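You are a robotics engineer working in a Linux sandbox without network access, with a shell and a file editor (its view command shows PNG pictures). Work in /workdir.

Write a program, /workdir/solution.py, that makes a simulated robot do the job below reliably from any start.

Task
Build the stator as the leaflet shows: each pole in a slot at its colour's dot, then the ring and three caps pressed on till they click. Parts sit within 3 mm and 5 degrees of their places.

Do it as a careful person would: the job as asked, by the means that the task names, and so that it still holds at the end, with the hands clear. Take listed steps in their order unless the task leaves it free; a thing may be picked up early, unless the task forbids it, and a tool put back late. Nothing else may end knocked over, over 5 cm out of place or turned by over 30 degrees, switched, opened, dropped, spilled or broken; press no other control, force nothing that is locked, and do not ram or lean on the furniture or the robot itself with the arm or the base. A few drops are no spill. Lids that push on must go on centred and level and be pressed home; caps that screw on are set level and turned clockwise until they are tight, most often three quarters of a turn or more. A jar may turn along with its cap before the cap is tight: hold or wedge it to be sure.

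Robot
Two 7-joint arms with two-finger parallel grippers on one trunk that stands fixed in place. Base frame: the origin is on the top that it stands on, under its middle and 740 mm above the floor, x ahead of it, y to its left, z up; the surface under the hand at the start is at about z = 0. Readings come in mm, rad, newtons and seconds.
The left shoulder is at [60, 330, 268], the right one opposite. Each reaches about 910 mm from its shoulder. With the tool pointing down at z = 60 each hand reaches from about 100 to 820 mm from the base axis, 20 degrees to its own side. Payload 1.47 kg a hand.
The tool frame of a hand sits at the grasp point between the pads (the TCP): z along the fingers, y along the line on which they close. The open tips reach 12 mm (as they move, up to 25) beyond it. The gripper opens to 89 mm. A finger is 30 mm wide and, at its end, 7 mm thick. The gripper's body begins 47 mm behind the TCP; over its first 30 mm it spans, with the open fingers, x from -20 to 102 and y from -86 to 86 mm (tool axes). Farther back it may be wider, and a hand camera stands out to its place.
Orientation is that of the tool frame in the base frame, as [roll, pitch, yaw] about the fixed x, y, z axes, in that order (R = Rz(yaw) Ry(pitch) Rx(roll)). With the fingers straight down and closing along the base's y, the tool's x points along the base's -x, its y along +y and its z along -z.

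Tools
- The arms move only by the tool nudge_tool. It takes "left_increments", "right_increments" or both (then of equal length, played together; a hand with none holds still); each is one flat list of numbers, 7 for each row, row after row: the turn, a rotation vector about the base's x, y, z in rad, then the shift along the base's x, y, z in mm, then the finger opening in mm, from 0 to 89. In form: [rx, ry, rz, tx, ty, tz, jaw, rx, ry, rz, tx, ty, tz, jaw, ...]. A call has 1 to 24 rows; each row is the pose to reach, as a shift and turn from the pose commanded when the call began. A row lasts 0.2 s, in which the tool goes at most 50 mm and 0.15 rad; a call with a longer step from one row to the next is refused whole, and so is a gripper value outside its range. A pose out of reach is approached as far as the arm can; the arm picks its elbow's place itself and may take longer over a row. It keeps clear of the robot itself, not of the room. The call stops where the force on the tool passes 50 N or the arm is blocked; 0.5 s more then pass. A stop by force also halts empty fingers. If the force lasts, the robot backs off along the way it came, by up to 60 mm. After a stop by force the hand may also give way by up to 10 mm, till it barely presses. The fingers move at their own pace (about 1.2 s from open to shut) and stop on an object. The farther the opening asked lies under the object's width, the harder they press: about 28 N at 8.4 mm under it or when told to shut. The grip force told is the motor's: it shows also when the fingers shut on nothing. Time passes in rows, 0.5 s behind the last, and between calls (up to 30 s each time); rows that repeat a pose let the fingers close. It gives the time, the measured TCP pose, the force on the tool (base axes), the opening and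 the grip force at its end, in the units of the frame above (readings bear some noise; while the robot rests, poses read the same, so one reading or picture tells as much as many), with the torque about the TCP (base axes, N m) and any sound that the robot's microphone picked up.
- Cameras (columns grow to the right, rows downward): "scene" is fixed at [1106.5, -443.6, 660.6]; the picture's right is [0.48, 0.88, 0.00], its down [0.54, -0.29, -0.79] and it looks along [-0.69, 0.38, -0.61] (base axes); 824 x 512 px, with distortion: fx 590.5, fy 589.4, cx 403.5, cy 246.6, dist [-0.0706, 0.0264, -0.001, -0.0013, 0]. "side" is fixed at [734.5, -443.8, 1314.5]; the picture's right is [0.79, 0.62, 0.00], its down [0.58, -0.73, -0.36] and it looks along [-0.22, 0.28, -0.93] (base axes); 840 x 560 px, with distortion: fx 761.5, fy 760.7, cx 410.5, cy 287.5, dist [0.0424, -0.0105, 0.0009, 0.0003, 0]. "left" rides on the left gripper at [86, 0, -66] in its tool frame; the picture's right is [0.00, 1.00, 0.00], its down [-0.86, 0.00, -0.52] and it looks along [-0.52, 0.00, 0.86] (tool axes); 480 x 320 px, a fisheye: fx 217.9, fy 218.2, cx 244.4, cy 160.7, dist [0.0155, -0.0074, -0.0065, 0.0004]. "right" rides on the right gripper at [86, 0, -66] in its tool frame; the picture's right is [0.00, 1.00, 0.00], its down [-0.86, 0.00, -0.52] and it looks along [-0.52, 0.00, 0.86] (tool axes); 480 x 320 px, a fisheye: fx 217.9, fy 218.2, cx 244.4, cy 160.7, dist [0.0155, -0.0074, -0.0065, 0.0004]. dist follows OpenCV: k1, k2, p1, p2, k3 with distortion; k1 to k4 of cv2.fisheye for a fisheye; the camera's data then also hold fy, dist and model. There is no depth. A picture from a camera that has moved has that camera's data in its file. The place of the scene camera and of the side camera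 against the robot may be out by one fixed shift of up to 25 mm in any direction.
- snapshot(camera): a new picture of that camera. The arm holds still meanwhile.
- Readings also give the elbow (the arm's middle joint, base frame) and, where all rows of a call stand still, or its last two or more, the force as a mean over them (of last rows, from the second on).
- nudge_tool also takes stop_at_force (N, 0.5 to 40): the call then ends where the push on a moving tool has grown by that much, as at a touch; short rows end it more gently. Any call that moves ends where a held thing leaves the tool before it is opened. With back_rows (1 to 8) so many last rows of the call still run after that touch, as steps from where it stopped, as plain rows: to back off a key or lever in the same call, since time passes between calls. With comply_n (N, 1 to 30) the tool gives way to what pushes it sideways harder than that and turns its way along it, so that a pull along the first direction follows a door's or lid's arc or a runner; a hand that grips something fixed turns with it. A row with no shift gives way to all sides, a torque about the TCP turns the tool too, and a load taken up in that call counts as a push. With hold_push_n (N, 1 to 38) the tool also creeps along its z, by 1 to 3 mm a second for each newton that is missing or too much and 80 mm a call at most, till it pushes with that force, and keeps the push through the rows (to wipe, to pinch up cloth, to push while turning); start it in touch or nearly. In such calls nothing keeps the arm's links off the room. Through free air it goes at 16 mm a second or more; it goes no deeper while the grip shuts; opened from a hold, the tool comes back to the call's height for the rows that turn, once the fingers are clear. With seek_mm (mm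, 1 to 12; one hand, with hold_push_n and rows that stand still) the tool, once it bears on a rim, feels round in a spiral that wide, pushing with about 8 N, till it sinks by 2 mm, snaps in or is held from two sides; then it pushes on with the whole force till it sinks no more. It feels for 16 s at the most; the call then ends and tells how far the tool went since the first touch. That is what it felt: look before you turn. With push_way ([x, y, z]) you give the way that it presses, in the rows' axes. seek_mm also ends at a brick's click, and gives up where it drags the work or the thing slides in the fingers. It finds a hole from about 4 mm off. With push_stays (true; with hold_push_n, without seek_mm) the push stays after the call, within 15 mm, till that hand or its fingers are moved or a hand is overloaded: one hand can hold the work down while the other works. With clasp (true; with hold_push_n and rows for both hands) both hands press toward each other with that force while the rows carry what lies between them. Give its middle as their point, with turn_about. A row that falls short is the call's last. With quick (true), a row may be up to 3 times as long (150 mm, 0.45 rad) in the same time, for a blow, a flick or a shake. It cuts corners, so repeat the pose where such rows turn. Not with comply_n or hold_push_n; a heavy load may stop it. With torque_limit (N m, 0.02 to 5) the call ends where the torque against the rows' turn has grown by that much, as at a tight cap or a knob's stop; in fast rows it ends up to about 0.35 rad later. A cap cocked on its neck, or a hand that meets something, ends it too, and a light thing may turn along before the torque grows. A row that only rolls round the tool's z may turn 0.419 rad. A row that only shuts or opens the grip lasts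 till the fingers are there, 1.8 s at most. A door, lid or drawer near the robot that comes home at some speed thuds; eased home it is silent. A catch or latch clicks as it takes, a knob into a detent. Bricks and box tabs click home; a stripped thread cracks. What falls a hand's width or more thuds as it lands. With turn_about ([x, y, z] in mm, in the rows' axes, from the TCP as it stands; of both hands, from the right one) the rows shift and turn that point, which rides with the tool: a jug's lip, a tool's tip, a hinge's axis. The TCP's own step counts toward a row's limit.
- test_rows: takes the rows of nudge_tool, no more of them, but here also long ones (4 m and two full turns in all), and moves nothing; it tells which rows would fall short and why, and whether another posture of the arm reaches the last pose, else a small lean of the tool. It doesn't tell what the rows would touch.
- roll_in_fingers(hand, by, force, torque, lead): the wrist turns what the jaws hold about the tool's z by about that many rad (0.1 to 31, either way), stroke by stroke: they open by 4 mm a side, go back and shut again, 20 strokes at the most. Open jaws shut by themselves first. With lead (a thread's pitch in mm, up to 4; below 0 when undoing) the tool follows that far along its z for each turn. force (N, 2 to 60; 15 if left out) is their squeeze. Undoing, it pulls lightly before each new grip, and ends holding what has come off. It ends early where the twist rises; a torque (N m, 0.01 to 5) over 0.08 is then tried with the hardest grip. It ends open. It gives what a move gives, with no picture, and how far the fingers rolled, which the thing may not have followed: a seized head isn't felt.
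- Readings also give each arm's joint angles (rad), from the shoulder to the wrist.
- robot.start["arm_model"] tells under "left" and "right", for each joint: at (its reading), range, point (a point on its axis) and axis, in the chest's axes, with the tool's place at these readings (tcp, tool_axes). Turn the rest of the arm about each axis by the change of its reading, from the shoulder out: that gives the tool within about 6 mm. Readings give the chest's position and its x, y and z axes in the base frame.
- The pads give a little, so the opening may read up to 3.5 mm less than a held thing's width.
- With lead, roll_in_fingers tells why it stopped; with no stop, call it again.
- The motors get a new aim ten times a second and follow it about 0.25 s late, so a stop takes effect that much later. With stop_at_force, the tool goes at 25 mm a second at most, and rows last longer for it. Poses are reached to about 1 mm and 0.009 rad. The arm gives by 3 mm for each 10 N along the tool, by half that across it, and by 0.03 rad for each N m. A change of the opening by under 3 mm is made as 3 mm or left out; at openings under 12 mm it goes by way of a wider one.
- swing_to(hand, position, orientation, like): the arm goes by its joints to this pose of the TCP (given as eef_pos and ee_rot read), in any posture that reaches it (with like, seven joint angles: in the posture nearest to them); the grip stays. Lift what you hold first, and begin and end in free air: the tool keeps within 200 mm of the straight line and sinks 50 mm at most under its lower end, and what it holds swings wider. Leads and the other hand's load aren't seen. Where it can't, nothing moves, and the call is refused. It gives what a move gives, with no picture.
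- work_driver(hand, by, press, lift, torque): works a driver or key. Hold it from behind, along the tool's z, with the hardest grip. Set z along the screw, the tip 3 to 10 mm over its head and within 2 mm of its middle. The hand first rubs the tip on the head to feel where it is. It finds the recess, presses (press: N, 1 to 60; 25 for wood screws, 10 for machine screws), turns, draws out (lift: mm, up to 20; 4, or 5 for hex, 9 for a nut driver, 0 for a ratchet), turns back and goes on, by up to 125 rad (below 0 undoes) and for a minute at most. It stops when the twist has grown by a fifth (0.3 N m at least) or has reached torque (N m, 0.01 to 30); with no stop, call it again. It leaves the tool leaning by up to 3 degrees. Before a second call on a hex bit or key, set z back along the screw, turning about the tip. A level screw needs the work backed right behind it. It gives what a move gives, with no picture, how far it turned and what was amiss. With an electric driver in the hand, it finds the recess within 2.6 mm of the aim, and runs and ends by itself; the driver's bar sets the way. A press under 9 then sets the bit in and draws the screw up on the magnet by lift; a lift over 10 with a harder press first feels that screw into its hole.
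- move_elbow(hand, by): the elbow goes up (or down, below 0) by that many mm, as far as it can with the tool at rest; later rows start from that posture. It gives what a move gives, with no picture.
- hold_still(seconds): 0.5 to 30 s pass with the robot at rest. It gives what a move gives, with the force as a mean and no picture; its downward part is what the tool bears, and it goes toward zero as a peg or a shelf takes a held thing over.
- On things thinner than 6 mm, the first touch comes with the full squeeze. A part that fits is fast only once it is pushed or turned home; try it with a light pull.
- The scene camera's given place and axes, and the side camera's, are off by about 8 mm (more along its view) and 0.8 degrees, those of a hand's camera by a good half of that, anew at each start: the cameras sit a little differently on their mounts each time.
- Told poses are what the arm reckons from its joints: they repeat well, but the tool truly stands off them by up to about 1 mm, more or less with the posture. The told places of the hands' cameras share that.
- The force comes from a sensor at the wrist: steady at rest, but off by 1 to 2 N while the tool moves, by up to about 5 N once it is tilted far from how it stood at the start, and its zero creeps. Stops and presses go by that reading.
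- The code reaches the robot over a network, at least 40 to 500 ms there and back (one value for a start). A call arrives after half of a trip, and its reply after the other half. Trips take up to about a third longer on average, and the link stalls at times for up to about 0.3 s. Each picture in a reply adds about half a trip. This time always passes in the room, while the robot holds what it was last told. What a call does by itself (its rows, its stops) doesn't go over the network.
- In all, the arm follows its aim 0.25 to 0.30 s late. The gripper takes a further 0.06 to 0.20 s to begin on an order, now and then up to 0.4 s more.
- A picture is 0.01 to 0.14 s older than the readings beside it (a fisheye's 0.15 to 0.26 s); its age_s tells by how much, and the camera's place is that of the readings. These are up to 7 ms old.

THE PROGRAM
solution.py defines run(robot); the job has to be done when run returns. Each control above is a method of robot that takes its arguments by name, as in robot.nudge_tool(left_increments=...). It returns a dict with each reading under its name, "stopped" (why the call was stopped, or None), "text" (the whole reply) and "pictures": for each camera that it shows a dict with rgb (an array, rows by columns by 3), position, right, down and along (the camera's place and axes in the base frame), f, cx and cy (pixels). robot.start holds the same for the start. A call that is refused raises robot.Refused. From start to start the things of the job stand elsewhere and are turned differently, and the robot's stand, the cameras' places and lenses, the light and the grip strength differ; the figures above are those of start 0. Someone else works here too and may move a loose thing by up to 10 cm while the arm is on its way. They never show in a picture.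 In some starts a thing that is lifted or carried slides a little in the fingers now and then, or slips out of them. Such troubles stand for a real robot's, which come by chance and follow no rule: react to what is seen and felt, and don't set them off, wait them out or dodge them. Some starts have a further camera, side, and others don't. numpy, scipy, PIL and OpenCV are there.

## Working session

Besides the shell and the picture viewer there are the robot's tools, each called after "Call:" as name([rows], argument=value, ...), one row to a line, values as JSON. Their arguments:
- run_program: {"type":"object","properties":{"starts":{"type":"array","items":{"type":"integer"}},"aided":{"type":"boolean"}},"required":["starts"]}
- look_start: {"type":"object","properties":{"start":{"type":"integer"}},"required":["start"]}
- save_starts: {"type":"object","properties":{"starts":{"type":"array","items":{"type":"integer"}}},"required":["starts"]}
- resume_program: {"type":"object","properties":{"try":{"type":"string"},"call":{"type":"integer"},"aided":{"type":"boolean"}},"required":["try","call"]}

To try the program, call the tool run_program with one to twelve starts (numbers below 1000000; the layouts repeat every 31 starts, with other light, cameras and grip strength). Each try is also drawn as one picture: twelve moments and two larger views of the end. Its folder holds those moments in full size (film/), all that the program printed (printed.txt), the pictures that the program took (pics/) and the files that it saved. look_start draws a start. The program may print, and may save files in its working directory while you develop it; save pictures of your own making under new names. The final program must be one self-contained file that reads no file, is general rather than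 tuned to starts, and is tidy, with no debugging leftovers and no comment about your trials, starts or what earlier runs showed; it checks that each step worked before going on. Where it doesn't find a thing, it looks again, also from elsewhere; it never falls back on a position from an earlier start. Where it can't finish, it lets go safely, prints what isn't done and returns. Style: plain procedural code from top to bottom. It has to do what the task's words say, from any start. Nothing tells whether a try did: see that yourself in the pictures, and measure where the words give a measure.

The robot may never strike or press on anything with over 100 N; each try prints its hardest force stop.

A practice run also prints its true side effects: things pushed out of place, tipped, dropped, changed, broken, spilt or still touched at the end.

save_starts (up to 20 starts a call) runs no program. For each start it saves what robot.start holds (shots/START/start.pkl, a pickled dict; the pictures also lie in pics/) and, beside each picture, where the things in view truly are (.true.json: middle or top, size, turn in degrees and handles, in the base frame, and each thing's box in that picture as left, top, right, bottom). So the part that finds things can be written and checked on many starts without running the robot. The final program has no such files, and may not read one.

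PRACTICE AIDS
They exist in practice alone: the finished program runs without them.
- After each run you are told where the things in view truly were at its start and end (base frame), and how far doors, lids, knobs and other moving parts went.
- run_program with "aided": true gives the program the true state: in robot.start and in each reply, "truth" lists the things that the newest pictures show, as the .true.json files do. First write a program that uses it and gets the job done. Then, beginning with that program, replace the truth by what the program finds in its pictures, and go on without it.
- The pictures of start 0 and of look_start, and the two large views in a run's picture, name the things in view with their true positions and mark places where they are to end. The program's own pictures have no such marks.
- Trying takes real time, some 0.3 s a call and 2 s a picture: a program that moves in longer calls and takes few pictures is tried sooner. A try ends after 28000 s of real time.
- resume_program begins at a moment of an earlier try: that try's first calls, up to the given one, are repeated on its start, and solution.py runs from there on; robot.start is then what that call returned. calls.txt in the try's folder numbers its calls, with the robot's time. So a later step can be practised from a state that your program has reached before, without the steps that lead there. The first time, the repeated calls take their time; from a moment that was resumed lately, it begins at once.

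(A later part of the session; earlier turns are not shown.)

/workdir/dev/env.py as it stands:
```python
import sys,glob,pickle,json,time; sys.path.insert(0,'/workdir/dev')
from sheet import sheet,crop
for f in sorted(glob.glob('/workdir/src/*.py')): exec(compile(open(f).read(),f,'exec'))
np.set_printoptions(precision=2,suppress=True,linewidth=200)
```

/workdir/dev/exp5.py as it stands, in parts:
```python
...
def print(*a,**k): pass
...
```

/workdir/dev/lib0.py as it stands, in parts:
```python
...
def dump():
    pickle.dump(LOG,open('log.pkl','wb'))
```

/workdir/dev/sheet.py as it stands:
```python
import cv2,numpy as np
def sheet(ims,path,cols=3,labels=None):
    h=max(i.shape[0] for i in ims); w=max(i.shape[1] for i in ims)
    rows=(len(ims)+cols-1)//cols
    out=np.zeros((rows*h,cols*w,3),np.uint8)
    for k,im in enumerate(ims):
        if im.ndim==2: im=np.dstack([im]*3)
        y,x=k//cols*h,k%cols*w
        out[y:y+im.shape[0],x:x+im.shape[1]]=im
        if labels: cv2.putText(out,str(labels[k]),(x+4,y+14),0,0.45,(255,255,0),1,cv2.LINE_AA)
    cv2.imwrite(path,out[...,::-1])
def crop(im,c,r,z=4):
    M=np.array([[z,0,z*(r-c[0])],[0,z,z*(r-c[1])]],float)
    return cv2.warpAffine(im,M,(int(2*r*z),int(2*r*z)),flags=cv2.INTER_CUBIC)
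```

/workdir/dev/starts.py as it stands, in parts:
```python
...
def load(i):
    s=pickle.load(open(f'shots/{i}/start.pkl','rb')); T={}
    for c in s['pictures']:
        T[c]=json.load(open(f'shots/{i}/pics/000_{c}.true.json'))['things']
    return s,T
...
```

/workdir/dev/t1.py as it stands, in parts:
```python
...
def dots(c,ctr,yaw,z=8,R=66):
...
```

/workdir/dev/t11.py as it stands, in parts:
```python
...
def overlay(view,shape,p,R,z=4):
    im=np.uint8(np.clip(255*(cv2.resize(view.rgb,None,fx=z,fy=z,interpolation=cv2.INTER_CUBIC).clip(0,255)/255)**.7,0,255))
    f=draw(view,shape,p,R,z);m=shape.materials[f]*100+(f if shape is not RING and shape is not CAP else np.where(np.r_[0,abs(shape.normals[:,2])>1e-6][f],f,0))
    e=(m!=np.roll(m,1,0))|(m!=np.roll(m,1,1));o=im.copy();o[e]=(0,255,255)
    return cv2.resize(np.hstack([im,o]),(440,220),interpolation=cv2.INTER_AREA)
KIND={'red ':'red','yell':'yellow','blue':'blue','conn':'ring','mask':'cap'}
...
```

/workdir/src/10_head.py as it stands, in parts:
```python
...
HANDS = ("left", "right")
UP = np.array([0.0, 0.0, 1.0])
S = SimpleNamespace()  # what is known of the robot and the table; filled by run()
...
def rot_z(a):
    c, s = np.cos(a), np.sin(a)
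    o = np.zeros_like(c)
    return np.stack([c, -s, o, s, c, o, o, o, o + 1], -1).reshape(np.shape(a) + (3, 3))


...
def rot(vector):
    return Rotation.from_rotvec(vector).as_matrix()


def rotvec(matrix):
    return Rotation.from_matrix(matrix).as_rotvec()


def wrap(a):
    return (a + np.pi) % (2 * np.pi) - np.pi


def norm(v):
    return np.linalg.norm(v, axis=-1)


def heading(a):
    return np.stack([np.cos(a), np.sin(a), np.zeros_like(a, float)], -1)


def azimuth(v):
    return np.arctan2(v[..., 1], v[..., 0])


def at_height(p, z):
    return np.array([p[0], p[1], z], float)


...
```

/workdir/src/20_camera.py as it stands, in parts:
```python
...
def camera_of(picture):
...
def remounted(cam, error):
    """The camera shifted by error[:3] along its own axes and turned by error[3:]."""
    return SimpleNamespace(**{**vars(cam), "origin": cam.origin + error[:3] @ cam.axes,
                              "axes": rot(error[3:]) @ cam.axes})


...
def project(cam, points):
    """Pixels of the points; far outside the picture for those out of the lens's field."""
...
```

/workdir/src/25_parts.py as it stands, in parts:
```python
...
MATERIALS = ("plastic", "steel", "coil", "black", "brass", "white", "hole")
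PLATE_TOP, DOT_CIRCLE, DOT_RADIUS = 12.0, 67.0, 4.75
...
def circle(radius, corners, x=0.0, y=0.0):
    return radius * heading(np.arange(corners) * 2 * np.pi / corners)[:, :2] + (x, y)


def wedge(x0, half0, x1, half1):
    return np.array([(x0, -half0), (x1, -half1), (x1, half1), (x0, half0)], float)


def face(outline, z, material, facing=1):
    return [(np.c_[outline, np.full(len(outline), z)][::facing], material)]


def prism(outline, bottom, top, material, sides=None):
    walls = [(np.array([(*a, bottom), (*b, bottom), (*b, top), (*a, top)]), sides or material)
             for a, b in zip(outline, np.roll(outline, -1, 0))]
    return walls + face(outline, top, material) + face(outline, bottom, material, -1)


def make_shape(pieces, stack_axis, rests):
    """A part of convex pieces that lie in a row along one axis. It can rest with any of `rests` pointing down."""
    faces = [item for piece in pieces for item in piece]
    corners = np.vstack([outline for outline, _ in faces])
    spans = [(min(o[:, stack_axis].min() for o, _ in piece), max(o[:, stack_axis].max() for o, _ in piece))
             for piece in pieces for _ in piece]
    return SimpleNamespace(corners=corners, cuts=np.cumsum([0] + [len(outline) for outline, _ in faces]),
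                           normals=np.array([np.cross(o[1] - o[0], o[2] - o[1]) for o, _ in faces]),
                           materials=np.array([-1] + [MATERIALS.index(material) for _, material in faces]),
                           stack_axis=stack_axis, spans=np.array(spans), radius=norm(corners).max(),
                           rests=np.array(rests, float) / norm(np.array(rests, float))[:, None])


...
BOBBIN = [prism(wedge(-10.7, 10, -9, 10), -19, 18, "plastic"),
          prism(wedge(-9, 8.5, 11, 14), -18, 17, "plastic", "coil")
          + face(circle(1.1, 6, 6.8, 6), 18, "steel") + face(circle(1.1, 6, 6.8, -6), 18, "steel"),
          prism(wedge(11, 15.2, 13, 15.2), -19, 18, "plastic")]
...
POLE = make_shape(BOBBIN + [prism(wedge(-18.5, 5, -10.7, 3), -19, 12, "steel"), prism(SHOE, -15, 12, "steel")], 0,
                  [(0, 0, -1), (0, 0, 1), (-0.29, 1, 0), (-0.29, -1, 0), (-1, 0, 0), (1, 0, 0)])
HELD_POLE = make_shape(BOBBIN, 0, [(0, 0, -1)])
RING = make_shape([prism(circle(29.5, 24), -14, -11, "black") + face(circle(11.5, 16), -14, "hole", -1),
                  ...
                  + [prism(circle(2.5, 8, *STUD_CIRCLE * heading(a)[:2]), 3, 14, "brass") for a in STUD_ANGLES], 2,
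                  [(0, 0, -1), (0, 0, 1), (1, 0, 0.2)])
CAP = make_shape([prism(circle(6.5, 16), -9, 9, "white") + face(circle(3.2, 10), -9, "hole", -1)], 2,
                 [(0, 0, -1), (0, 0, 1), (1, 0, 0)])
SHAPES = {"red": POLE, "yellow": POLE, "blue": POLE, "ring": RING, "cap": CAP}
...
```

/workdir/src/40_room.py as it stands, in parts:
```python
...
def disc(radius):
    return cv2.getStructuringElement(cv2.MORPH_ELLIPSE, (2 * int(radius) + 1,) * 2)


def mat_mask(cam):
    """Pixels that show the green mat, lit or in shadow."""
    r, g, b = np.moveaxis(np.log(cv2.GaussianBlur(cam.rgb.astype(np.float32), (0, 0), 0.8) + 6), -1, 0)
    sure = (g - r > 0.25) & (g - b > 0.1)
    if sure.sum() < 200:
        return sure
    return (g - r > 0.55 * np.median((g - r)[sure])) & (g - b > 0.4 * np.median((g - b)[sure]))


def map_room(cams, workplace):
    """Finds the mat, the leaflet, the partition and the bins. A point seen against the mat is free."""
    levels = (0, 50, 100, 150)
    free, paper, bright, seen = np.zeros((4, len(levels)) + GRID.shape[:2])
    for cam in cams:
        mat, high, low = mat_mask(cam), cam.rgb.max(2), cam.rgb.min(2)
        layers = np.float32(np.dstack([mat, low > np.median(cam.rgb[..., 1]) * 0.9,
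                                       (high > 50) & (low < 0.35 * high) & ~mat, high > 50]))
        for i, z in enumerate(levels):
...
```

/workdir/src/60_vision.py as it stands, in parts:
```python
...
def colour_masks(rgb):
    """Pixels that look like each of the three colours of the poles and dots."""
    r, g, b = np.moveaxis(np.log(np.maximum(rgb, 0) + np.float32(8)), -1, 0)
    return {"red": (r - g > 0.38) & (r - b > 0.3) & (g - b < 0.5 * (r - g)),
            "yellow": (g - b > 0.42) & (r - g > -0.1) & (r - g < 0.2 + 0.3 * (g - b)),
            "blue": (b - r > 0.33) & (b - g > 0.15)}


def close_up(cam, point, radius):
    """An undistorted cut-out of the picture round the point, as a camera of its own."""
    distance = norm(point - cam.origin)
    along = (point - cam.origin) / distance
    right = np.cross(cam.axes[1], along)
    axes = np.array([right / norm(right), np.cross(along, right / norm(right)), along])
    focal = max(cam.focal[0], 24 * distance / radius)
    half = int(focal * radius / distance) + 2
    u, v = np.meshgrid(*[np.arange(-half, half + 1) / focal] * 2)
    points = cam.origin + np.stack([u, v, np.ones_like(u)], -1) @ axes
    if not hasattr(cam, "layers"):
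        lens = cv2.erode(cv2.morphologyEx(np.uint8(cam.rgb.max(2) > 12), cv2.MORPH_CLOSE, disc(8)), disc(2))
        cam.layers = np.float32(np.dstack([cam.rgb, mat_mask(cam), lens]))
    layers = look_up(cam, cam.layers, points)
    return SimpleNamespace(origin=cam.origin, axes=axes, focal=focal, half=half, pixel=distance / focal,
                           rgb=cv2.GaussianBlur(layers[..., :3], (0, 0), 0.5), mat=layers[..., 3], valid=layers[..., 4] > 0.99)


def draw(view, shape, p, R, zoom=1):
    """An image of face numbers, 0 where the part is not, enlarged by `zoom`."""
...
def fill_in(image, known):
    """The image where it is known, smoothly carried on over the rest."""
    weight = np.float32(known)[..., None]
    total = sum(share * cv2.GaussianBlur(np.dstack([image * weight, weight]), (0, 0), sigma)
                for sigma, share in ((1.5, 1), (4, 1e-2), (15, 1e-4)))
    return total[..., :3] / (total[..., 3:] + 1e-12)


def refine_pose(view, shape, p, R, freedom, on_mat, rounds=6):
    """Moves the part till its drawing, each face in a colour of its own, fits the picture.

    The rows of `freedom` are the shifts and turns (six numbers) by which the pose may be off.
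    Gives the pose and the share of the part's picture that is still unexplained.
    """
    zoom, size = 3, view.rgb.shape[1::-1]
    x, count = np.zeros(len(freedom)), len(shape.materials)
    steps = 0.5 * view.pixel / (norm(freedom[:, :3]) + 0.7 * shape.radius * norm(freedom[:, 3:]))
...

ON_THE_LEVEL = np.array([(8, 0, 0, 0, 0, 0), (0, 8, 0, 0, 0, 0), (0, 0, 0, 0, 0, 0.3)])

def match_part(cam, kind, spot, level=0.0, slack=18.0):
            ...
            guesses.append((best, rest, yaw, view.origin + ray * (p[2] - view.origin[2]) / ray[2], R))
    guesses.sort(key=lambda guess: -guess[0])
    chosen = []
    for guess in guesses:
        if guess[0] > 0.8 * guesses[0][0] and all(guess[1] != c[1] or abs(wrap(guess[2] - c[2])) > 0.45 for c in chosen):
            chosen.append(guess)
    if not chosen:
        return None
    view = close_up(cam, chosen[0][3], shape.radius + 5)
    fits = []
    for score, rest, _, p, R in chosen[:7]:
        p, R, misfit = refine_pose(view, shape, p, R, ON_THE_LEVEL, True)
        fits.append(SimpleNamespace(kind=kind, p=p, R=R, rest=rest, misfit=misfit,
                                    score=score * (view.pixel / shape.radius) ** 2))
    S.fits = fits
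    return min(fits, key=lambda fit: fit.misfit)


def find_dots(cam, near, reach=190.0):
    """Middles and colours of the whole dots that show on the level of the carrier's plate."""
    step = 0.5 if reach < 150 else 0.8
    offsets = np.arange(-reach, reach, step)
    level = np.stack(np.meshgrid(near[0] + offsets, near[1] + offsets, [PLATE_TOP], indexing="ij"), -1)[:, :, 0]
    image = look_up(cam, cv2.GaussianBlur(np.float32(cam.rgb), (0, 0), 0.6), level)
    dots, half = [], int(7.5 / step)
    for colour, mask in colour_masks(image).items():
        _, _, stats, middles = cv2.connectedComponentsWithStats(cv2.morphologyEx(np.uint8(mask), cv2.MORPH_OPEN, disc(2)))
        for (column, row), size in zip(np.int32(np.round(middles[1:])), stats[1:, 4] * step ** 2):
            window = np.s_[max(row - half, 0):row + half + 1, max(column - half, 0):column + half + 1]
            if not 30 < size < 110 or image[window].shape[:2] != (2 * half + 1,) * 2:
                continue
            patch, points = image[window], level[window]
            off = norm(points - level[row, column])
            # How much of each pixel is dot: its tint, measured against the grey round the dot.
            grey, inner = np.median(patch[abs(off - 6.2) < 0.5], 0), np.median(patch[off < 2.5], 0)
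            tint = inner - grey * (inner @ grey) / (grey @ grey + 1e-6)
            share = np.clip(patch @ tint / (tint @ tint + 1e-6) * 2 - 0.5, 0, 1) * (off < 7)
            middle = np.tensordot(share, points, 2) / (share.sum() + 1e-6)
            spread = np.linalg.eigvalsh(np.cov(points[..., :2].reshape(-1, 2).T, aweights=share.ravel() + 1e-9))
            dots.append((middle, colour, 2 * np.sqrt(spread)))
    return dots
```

View /workdir/view/a.png

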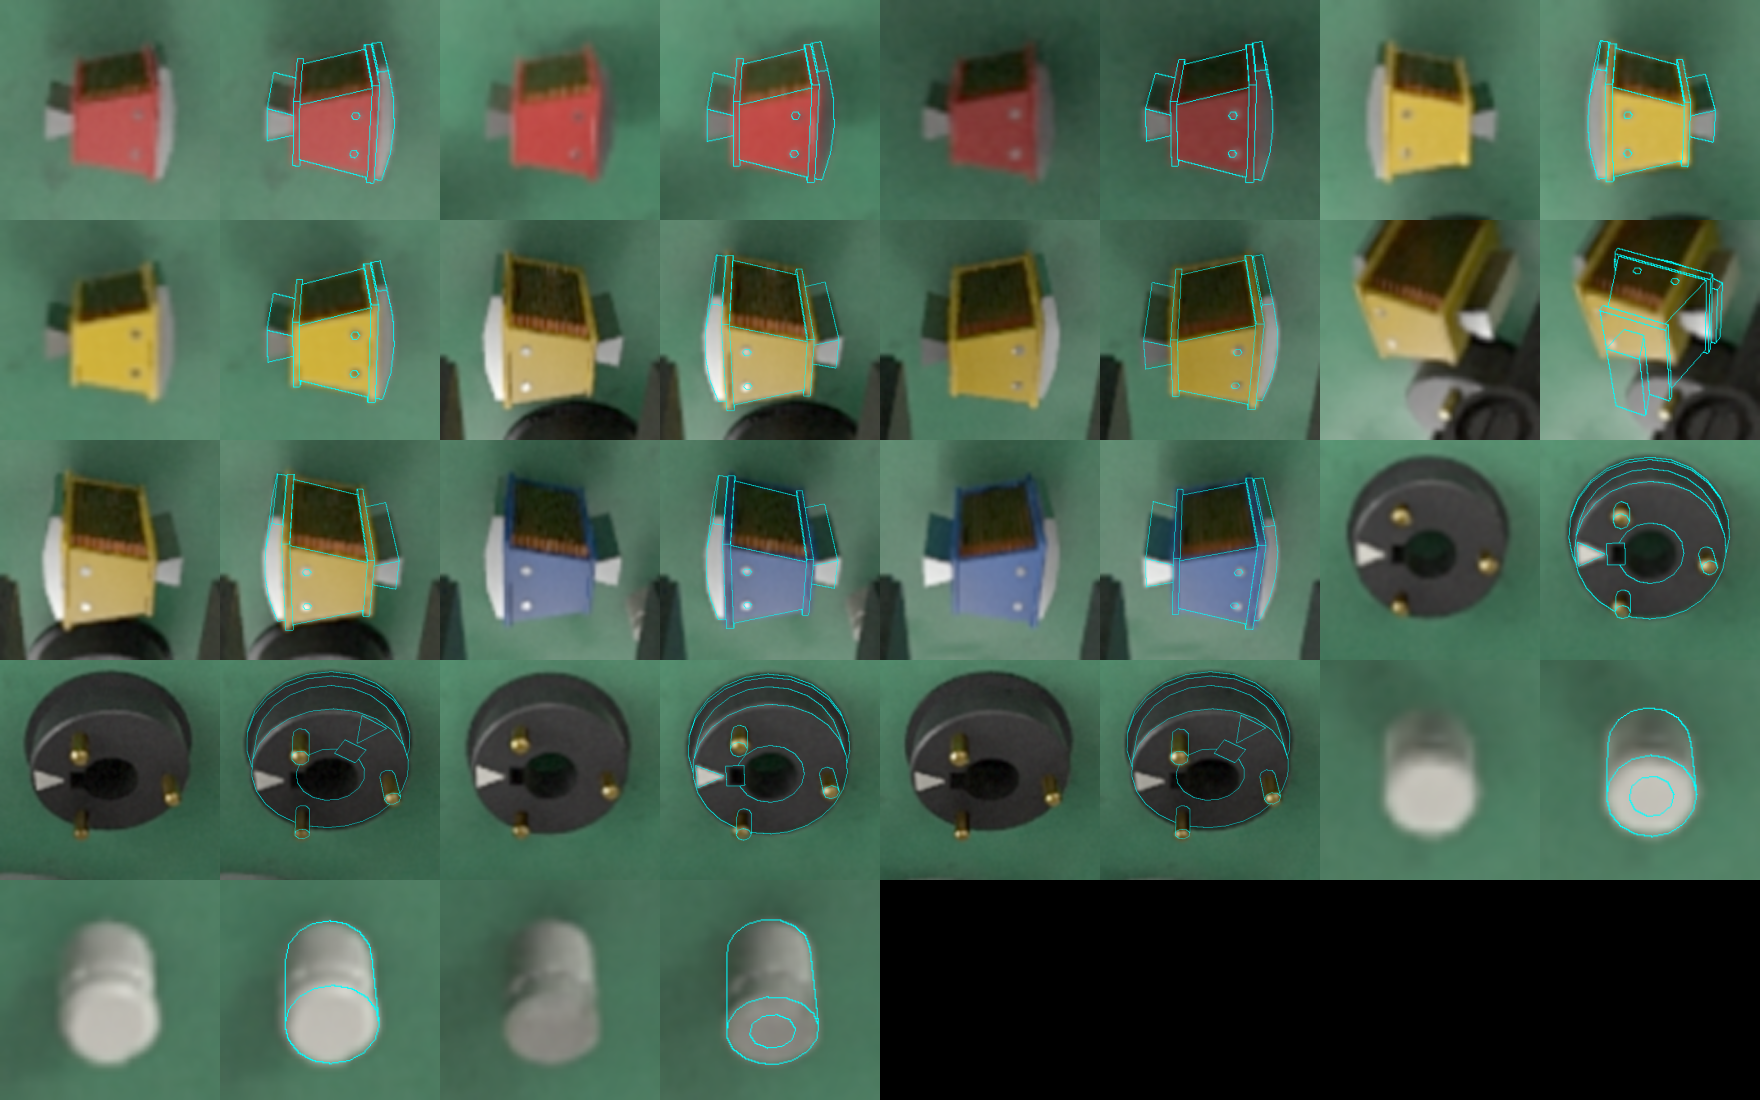

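```bash
cd /workdir; python - <<'E'
s=open('src/40_room.py').read()
a=s.index("def mat_mask"); b=s.index("def map_room")
s=s[:a]+'''def mat_mask(rgb):
    """Pixels that show the green mat, lit or in shadow."""
    r, g, b = np.moveaxis(np.log(cv2.GaussianBlur(np.float32(rgb), (0, 0), 0.7) + 6), -1, 0)
    greenish = (g - r > 0.13) & (g - b > 0.06)
    if greenish.sum() < 100:
        return greenish
    return (g - r > 0.55 * np.median((g - r)[greenish])) & (g - b > 0.4 * np.median((g - b)[greenish]))


'''+s[b:]
s=s.replace("mat_mask(cam),","mat_mask(cam.rgb),")
open('src/40_room.py','w').write(s)
s=open('src/60_vision.py').read()
s=s.replace("np.dstack([cam.rgb, mat_mask(cam), lens])","np.dstack([cam.rgb, lens])")
s=s.replace("""rgb=cv2.GaussianBlur(layers[..., :3], (0, 0), 0.5), mat=layers[..., 3], valid=layers[..., 4] > 0.99)""","""rgb=cv2.GaussianBlur(layers[..., :3], (0, 0), 0.5), valid=layers[..., 3] > 0.99)""")
a=s.index("def refine_pose"); b=s.index("ON_THE_LEVEL =")
s=s[:a]+'''def refine_pose(view, kind, shape, p, R, freedom, unknown=None, rounds=6):
    """Moves the part till its drawing, each face in a colour of its own, fits the picture.

    The rows of `freedom` are the shifts and turns (six numbers) by which the pose may be off.
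    `unknown` marks the pixels that need not be background; without it, these are the part's own.
    """
    zoom, size = 3, view.rgb.shape[1::-1]
    x, count = np.zeros(len(freedom)), len(shape.materials)
    steps = 0.5 * view.pixel / (norm(freedom[:, :3]) + 0.7 * shape.radius * norm(freedom[:, 3:]))
    colours = np.zeros((count, 3), np.float32)

    def pose(x):
        return p + x @ freedom[:, :3], rot(x @ freedom[:, 3:]) @ R

    def paint(faces):
        fine = np.take(np.c_[colours, np.float32(np.arange(count) > 0)], faces, 0)
        coarse = cv2.resize(fine, size, interpolation=cv2.INTER_AREA)
        return cv2.GaussianBlur(coarse[..., :3] + (1 - coarse[..., 3:]) * behind, (0, 0), 0.85)

    for turn in range(rounds + 1):
        faces = draw(view, shape, *pose(x), zoom)
        part = faces[1::zoom, 1::zoom] > 0
        if turn == 0 or unknown is None:
            behind = fill_in(view.rgb, view.valid & ~(cv2.dilate(np.uint8(part), disc(2)) > 0 if unknown is None else unknown))
        areas = np.bincount(faces.ravel(), minlength=count)
        for again in range(2):
            left = view.rgb - paint(faces) if turn or again else view.rgb
            left = cv2.resize(left, faces.shape[::-1], interpolation=cv2.INTER_NEAREST).reshape(-1, 3)
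            colours[1:] += (np.array([np.bincount(faces.ravel(), c, count) for c in left.T]) / np.maximum(areas, 1)).T[1:]
        miss = (view.rgb - paint(faces)) * view.valid[..., None]
        scale = 10 + 0.2 * view.rgb.mean()
        weight = 1 / (1 + (norm(miss) / scale) ** 2)
        if turn < rounds:
            slopes = np.array([paint(draw(view, shape, *pose(x + d), zoom)) - paint(draw(view, shape, *pose(x - d), zoom))
                               for d in np.diag(steps)]) * view.valid[..., None] / (2 * steps[:, None, None, None])
            weighted = (slopes * weight[..., None]).reshape(len(x), -1) / (2 * scale) ** 2
            change = np.linalg.solve(weighted @ slopes.reshape(len(x), -1).T + np.eye(len(x)), weighted @ miss.ravel() - x)
            x += np.clip(1.5 * change, -3 * steps, 3 * steps)

    # Small marks tell apart the poses that look alike: a pole's pins, the ring's arrow, a cap's bore.
    marks = [np.clip(norm(np.log((abs(colours[k]) + 10) / (abs(colours[ground]) + 10))) / 0.25 - 1, -1, 1)
             for k, ground in shape.marks if areas[k] > 2 * zoom ** 2]
    counted = (part if unknown is None else part | unknown) & view.valid
    scores = np.take_along_axis(material_scores(view, kind), shape.materials[faces[1::zoom, 1::zoom]][..., None], 2)
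    p, R = pose(x)
    return SimpleNamespace(kind=kind, p=p, R=R, marked=np.mean(marks) if marks else 0.0,
                           misfit=(1 - weight)[counted].sum() * (view.pixel / shape.radius) ** 2 / 2,
                           likeness=scores[part].mean() if part.any() else -1.0)


def material_scores(view, kind):
    """For each material, how strongly each pixel speaks for it against the mat."""
    mat, masks = mat_mask(view.rgb), colour_masks(view.rgb)
    light = view.rgb.mean(2) / (np.median(view.rgb[mat].mean(1)) if mat.any() else 70)
    own = masks.get(kind, np.zeros_like(mat))
    pale = (light > 1.0) & ~(masks["red"] | masks["yellow"] | masks["blue"])
    scores = {"plastic": np.select([own, mat], [1.5, -1.5], 0.0), "steel": np.select([own, mat], [-0.7, -0.3], 1.0),
              "coil": np.select([own, mat], [-0.3, -0.7], 1.0), "black": np.select([mat, light < 1], [-1.0, 1.0], 0.2),
              "brass": np.select([masks["yellow"], mat], [3.0, -1.0], 0.5),
              "white": np.select([mat, pale], [-0.7, 3.0 if kind == "ring" else 1.5], 0.3),
              "hole": np.select([mat, pale], [0.0, 0.0], 1.0)}
    return np.float32(np.dstack([scores[name] for name in MATERIALS]) * view.valid[..., None])


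'''+s[b:]
a=s.index("    view = close_up(cam, chosen[0][3]"); b=s.index("def find_dots")
s=s[:a]+'''    view = close_up(cam, chosen[0][3], shape.radius + 5)
    covered = np.any([draw(view, shape, p, R) for *_, p, R in chosen[:7]], 0)
    unknown = cv2.dilate(np.uint8((cv2.dilate(np.uint8(covered), disc(2)) > 0) & ~mat_mask(view.rgb)), disc(1)) > 0
    fits = [refine_pose(view, kind, shape, p, R, ON_THE_LEVEL, unknown) for *_, p, R in chosen[:7]]
    S.fits = fits
    return min(fits, key=lambda fit: fit.misfit - 0.1 * fit.marked - 0.2 * fit.likeness)


'''+s[b:]
s=s.replace("""            dots.append((middle, colour, 2 * np.sqrt(spread)))
    return dots
""","""            if abs(2 * np.sqrt(spread) - DOT_RADIUS).max() < 0.5 and np.ptp(2 * np.sqrt(spread)) < 0.35:
                dots.append((middle, colour))
    return dots


def slot_angles(yaw):
    return yaw + np.arange(9) * 2 * np.pi / 9


def dots_on_circle(dots):
    \"\"\"The carrier's middle and a turn that explain the most dots, with the (slot, dot) pairs explained.\"\"\"
    middles = np.array([middle for middle, _ in dots])
    best = (None, None, [])
    for a in middles:
        for b in middles:
            chord = norm(b - a)
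            if 30 < chord < 125:
                centre = (a + b) / 2 + np.cross(UP, b - a) / chord * np.sqrt(DOT_CIRCLE ** 2 - chord ** 2 / 4)
                misses = norm(middles[:, None] - centre - DOT_CIRCLE * heading(slot_angles(azimuth(a - centre))))
                pairs = [(np.argmin(miss), dot) for miss, dot in zip(misses, dots) if miss.min() < 5]
                if len(pairs) > len(best[2]):
                    best = (centre, azimuth(a - centre), pairs)
    return best
""")
open('src/60_vision.py','w').write(s)
s=open('src/25_parts.py').read()
s=s.replace("def make_shape(pieces, stack_axis, rests):","def make_shape(pieces, stack_axis, rests, mark):")
s=s.replace("""    return SimpleNamespace(corners=corners, cuts""","""    # A mark is a face of the material `mark` that lies on an end face of its piece.
    marks, first = [], 1
    for piece in pieces:
        top = len(piece[-1][0]) and next(k for k, (outline, _) in enumerate(piece) if np.ptp(outline[:, 2]) == 0)
        marks += [(first + k, first + top + int(outline[0, 2] < 0)) for k, (outline, material) in enumerate(piece)
                  if k > top + 1 and material == mark]
        first += len(piece)
    return SimpleNamespace(marks=marks, corners=corners, cuts""").replace("top = len(piece[-1][0]) and next","top = next")
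s=s.replace("(-1, 0, 0), (1, 0, 0)])","(-1, 0, 0), (1, 0, 0)], \"steel\")").replace("make_shape(BOBBIN, 0, [(0, 0, -1)])","make_shape(BOBBIN, 0, [(0, 0, -1)], \"steel\")").replace("(1, 0, 0.2)])","(1, 0, 0.2)], \"white\")").replace("[(0, 0, -1), (0, 0, 1), (1, 0, 0)])","[(0, 0, -1), (0, 0, 1), (1, 0, 0)], \"hole\")")
open('src/25_parts.py','w').write(s)
E
cat > dev/t12.py <<'E'
exec(open('dev/env.py').read())
log=pickle.load(open('runs/010_start12/log.pkl','rb'));cal={}
C=np.array([363,-256,12.]);Y=np.radians(141)
for hand in HANDS:
    obs=[]
    for i,(tag,h,r,st) in enumerate(log):
        if h!=hand or not tag.startswith(('hover','done','pre','left')): continue
        cam=camera_of(r['pictures'][h]);t0=time.time();dots=find_dots(cam,C,100);c,y,pairs=dots_on_circle(dots) if dots else (0,0,[])
        print(f'{tag[:4]}{len(dots)}/{len(pairs)}',end=' ')
        if len(pairs)>2: obs.append((cam,[int(round(wrap(azimuth(d[0]-c)-Y)/np.radians(40)))%9 for _,d in pairs],project(cam,np.array([d[0] for _,d in pairs])),i))
    def res(x,split=False):
        out=[(project(remounted(cam,x[:6]),at_height(x[6:8],12)+67*heading(slot_angles(x[8])[k]))-uv).ravel() for cam,k,uv,i in obs]
        return out if split else np.r_[np.concatenate(out)/.3,x[:6]/[5,5,5,.01,.01,.01]]
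    r=least_squares(res,np.r_[np.zeros(6),C[:2],Y],loss='soft_l1');cal[hand]=r.x[:6]
    print('\n',hand,r.x[:3],r.x[3:6]*1000,r.x[6:8],np.degrees(r.x[8]),'rms',np.sqrt(np.mean(np.concatenate(res(r.x,True))**2)))
    for cam,k,uv,i in obs[:60:3]:
        cam=remounted(cam,cal[hand]);q=least_squares(lambda x:(project(cam,x[:3]+67*heading(slot_angles(x[3])[k]))-uv).ravel(),np.r_[C,Y])
        print(f"  {i} {log[i][0][:4]} n{len(k)} {q.x[:3]-C} {np.degrees(q.x[3]):.2f} {q.fun.std():.2f}",end=';')
pickle.dump(cal,open('dev/cal10.pkl','wb'))
E
python dev/t12.py
```

```text
hove6/6 pre 5/4 left5/5 done7/7 done7/7 hove4/4 pre 4/4 left3/3 done3/3 done3/3 
 left [3.22 0.3  7.44] [ 4.52 -0.49 -2.24] [ 364.55 -255.02] 140.49097015053778 rms 0.14647099088804763
  39 hove n6 [ 1.48  0.98 -0.05] 140.49 0.07;  43 done n7 [ 1.39  0.99 -0.06] 140.45 0.08;  119 pre  n4 [1.59 0.8  0.34] 140.50 0.07;  123 done n3 [1.81 1.28 0.09] 140.43 0.06;hove7/7 pre 7/7 left6/6 done8/8 done6/6 hove7/7 pre 5/5 left4/4 done7/7 done8/8 hove6/6 pre 5/5 left5/5 done5/5 done5/5 hove6/6 pre 5/5 left5/5 done7/7 done6/6 hove5/5 pre 4/4 left4/4 done4/4 done6/6 hove5/5 pre 5/5 left4/4 done4/4 done5/5 hove5/5 pre 5/5 left4/4 done4/4 done4/4 hove4/4 pre 3/3 done3/3 done3/3 hove4/4 pre 4/4 done4/4 done4/4 hove2/2 pre 2/2 done2/2 done2/2 hove3/3 pre 2/2 done3/3 done3/3 
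 right [-6.43  0.08  4.07] [-2.49 -7.76  3.93] [ 363.56 -255.27] 141.19619274387628 rms 0.16874869836250792
  14 hove n7 [ 0.48  0.65 -0.46] 141.18 0.05;  18 done n8 [ 0.62  0.73 -0.29] 141.16 0.11;  27 pre  n5 [ 0.62  0.54 -0.  ] 141.20 0.04;  31 done n8 [ 0.61  0.7  -0.16] 141.20 0.05;  55 left n5 [0.56 0.95 0.18] 141.20 0.04;  64 hove n6 [0.55 0.82 0.05] 141.21 0.08;  68 done n7 [0.48 0.57 0.26] 141.23 0.13;  83 pre  n4 [0.61 0.93 0.2 ] 141.15 0.06;  87 done n6 [0.36 0.97 0.1 ] 141.19 0.06;  97 left n4 [0.72 0.93 0.29] 141.13 0.06;  106 hove n5 [ 0.42  0.63 -0.14] 141.20 0.07;  110 done n4 [0.43 0.75 0.05] 141.16 0.05;  137 pre  n3 [0.58 0.72 0.21] 141.18 0.04;  151 hove n4 [0.76 0.8  0.16] 141.22 0.02;  159 done n4 [ 0.63  0.7  -0.26] 141.18 0.01;  189 done n3 [0.53 0.31 0.16] 141.41 0.06;
```

```bash
cd /workdir; cat > dev/t13.py <<'E'
exec(open('dev/t11.py').read().split("if __name__")[0])
cv2.setNumThreads(1)
log=pickle.load(open('runs/010_start12/log.pkl','rb'));cal=pickle.load(open('dev/cal10.pkl','rb'))
def pole(v):
    B=[prism(wedge(v['i0'],v['ih'],v['i1'],v['ih']),-19,v['ftop'],'plastic'),prism(wedge(v['i1'],v['c0'],v['o0'],v['c1']),v['cbot'],v['ctop'],'plastic','coil')+face(circle(v['pr'],6,v['px'],v['py']),v['pz'],'steel')+face(circle(v['pr'],6,v['px'],-v['py']),v['pz'],'steel'),prism(wedge(v['o0'],v['oh'],v['o1'],v['oh']),-19,v['ftop'],'plastic')]
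    m=v['sa']-(v['sa']-v['se'])/4
    sh=np.array([(v['o1'],-v['sh']+.5),(v['se'],-v['sh']),(m,-v['sh']/2),(v['sa'],0),(m,v['sh']/2),(v['se'],v['sh']),(v['o1'],v['sh']-.5)])
    return make_shape(B+[prism(wedge(-18.5,v['t0'],v['i0'],v['t1']),v['tbot'],v['ttop'],'steel'),prism(sh,v['sbot'],v['stop'],'steel')],0,[(0,0,-1)],'steel')
def ring(v):
    return make_shape([prism(circle(v['fr'],24),-14,v['fz'],'black'),prism(circle(v['br'],24),v['fz'],v['bz'],'black')+face(circle(v['hr'],16),v['bz'],'hole')+face(wedge(9,v['kw'],v['kr'],v['kw']),v['bz'],'hole')+face(wedge(v['a0'],.1,v['a1'],v['aw']),v['bz'],'white')]+[prism(circle(v['sr'],8,*v['sc']*heading(a)[:2]),v['bz'],v['sz'],'brass') for a in STUD_ANGLES],2,[(0,0,-1)],'white')
which=sys.argv[1]
if which=='pole': v=dict(i0=-10.7,i1=-9,ih=10,ftop=18,c0=8.5,c1=14,cbot=-18,ctop=17,pr=1.1,px=6.8,py=6,pz=18,o0=11,o1=13,oh=15.2,sa=18.5,se=15.8,sh=17.5,t0=5,t1=3,tbot=-19,ttop=12,sbot=-15,stop=12);mk=pole
else: v=dict(fr=29.5,fz=-11,br=26.2,bz=3,hr=11.5,kw=4,kr=15,a0=16,a1=25,aw=4.5,sr=2.5,sc=19.3,sz=14);mk=ring
items=[]
pics=[(l[2],l[1],cal[l[1]],np.array(l[3][l[1]+'_eef_pos'])) for i,l in enumerate(log) if l[0]=='look '+which]
if which=='pole': pics=pics[1:12:2]+pics[17:20:2]+pics[29:34:4]
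l7=pickle.load(open('runs/007_start0/log.pkl','rb'));c0=np.array([2.82,1.77,-3.44,.0038,-.0014,.0065])
for l in (l7[13:25] if which=='pole' else l7[25:33]): pics.append((l[2],'right',c0,np.array([322,-108,0] if which=='pole' else [173,105,0])))
for r,h,c,tcp in pics:
    cam=remounted(camera_of(r['pictures'][h]),c);t=min(r['truth'],key=lambda t:norm(np.array(t['centre'][:2])-tcp[:2]))
    kind=KIND[t['name'][:4]];p=np.array(t['centre']);R=rot_z(np.radians(t['yaw']-(90 if which=='ring' else 0)));sh=mk(v)
    view=close_up(cam,p,sh.radius+5);f=refine_pose(view,kind,sh,p,R,ON_THE_LEVEL,None,6);items.append([view,kind,f,p,R])
def cost(v): 
    sh=mk(v);return sum(refine_pose(vw,k,sh,f.p,f.R,ON_THE_LEVEL,np.zeros_like(vw.valid)|(cv2.dilate(np.uint8(draw(vw,sh0,f.p,f.R)>0),disc(2))>0),0).misfit for vw,k,f,_,_ in items)
for sweep in range(4):
    sh0=mk(v)
    for k in v:
        d=.5;c=[cost({**v,k:v[k]+e}) for e in(-d,0,d)];den=c[0]+c[2]-2*c[1]
        v[k]=round(v[k]+(np.clip(d*(c[0]-c[2])/(2*den),-.8,.8) if den>1e-4 else .4*np.sign(c[0]-c[2])),2)
    for it in items: it[2]=refine_pose(it[0],it[1],mk(v),it[2].p,it[2].R,ON_THE_LEVEL,None,3)
    print(round(c[1]/len(items),3),{k:float(x) for k,x in v.items()},flush=True) if sweep>1 else 0
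print(np.array([[*((f.p-p)@R)[:2],np.degrees(rotvec(f.R@R.T)[2])] for _,_,f,p,R in items]).T)
sheet([overlay(vw,mk(v),f.p,f.R) for vw,k,f,_,_ in items[-8::2]],f'view/{which}.png',4)
E
(OMP_NUM_THREADS=1 python dev/t13.py pole > view/o1.txt & OMP_NUM_THREADS=1 python dev/t13.py ring > view/o2.txt; wait); cat view/o1.txt view/o2.txt; python -c "
import cv2,numpy as np; cv2.imwrite('view/a.png',np.vstack([cv2.imread('view/pole.png'),cv2.imread('view/ring.png')]))"
```

```text
0.14 {'i0': -10.87, 'i1': -8.69, 'ih': 9.82, 'ftop': 17.23, 'c0': 8.76, 'c1': 12.82, 'cbot': -18.57, 'ctop': 17.11, 'pr': 1.72, 'px': 7.17, 'py': 6.1, 'pz': 18.04, 'o0': 10.75, 'o1': 13.27, 'oh': 14.65, 'sa': 18.31, 'se': 16.02, 'sh': 18.82, 't0': 4.94, 't1': 2.49, 'tbot': -17.0, 'ttop': 10.96, 'sbot': -17.0, 'stop': 11.08}
0.135 {'i0': -10.87, 'i1': -8.64, 'ih': 9.83, 'ftop': 17.11, 'c0': 8.84, 'c1': 12.81, 'cbot': -18.61, 'ctop': 17.05, 'pr': 1.72, 'px': 7.19, 'py': 6.1, 'pz': 17.98, 'o0': 10.78, 'o1': 13.31, 'oh': 14.7, 'sa': 18.37, 'se': 15.93, 'sh': 18.89, 't0': 4.99, 't1': 2.45, 'tbot': -16.6, 'ttop': 10.83, 'sbot': -17.8, 'stop': 10.98}
[[-0.05  0.11 -0.35 -0.19 -1.64 -1.57 -0.65 -0.46  0.53  0.14 -0.24 -0.36 -0.57 -0.09  0.28  0.76  0.54  0.37 -0.28  0.32 -0.39 -0.78]
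 [-0.09 -0.81 -0.09 -0.36  0.04 -0.49 -0.47 -0.93  0.54 -0.32 -0.23  0.09 -0.16 -0.33  0.26  0.09 -0.15 -0.02  0.72  0.25 -0.11  0.19]
 [-0.6  -1.24 -0.52  0.06 -0.74 -0.45  0.3  -0.22  0.21 -0.72  0.35 -0.04 -0.12 -0.14 -0.19 -0.11  0.19  0.05 -0.13  0.22 -0.82  0.25]]
0.154 {'fr': 29.83, 'fz': -12.49, 'br': 25.87, 'bz': 3.0, 'hr': 9.1, 'kw': 3.33, 'kr': 13.8, 'a0': 14.97, 'a1': 24.12, 'aw': 4.1, 'sr': 2.84, 'sc': 19.09, 'sz': 12.22}
0.153 {'fr': 29.88, 'fz': -12.57, 'br': 25.86, 'bz': 2.95, 'hr': 9.1, 'kw': 3.37, 'kr': 13.0, 'a0': 15.08, 'a1': 24.13, 'aw': 4.14, 'sr': 2.81, 'sc': 19.11, 'sz': 12.12}
[[-0.34 -0.36 -0.34 -0.2  -0.52 -0.5  -0.28 -0.34 -0.38 -0.66  0.24 -0.72 -0.29 -0.94 -0.59 -0.51]
 [-0.2  -0.33 -0.26 -0.04 -0.11 -0.22  0.18  0.45  0.45  0.09 -0.21 -0.24 -0.92 -0.27 -0.34 -0.47]
 [-0.05  0.59  0.81  1.02  0.73  1.06  1.58  1.85 -0.93 -1.59 -0.45 -0.41  0.43  0.32  0.47  0.8 ]]
```

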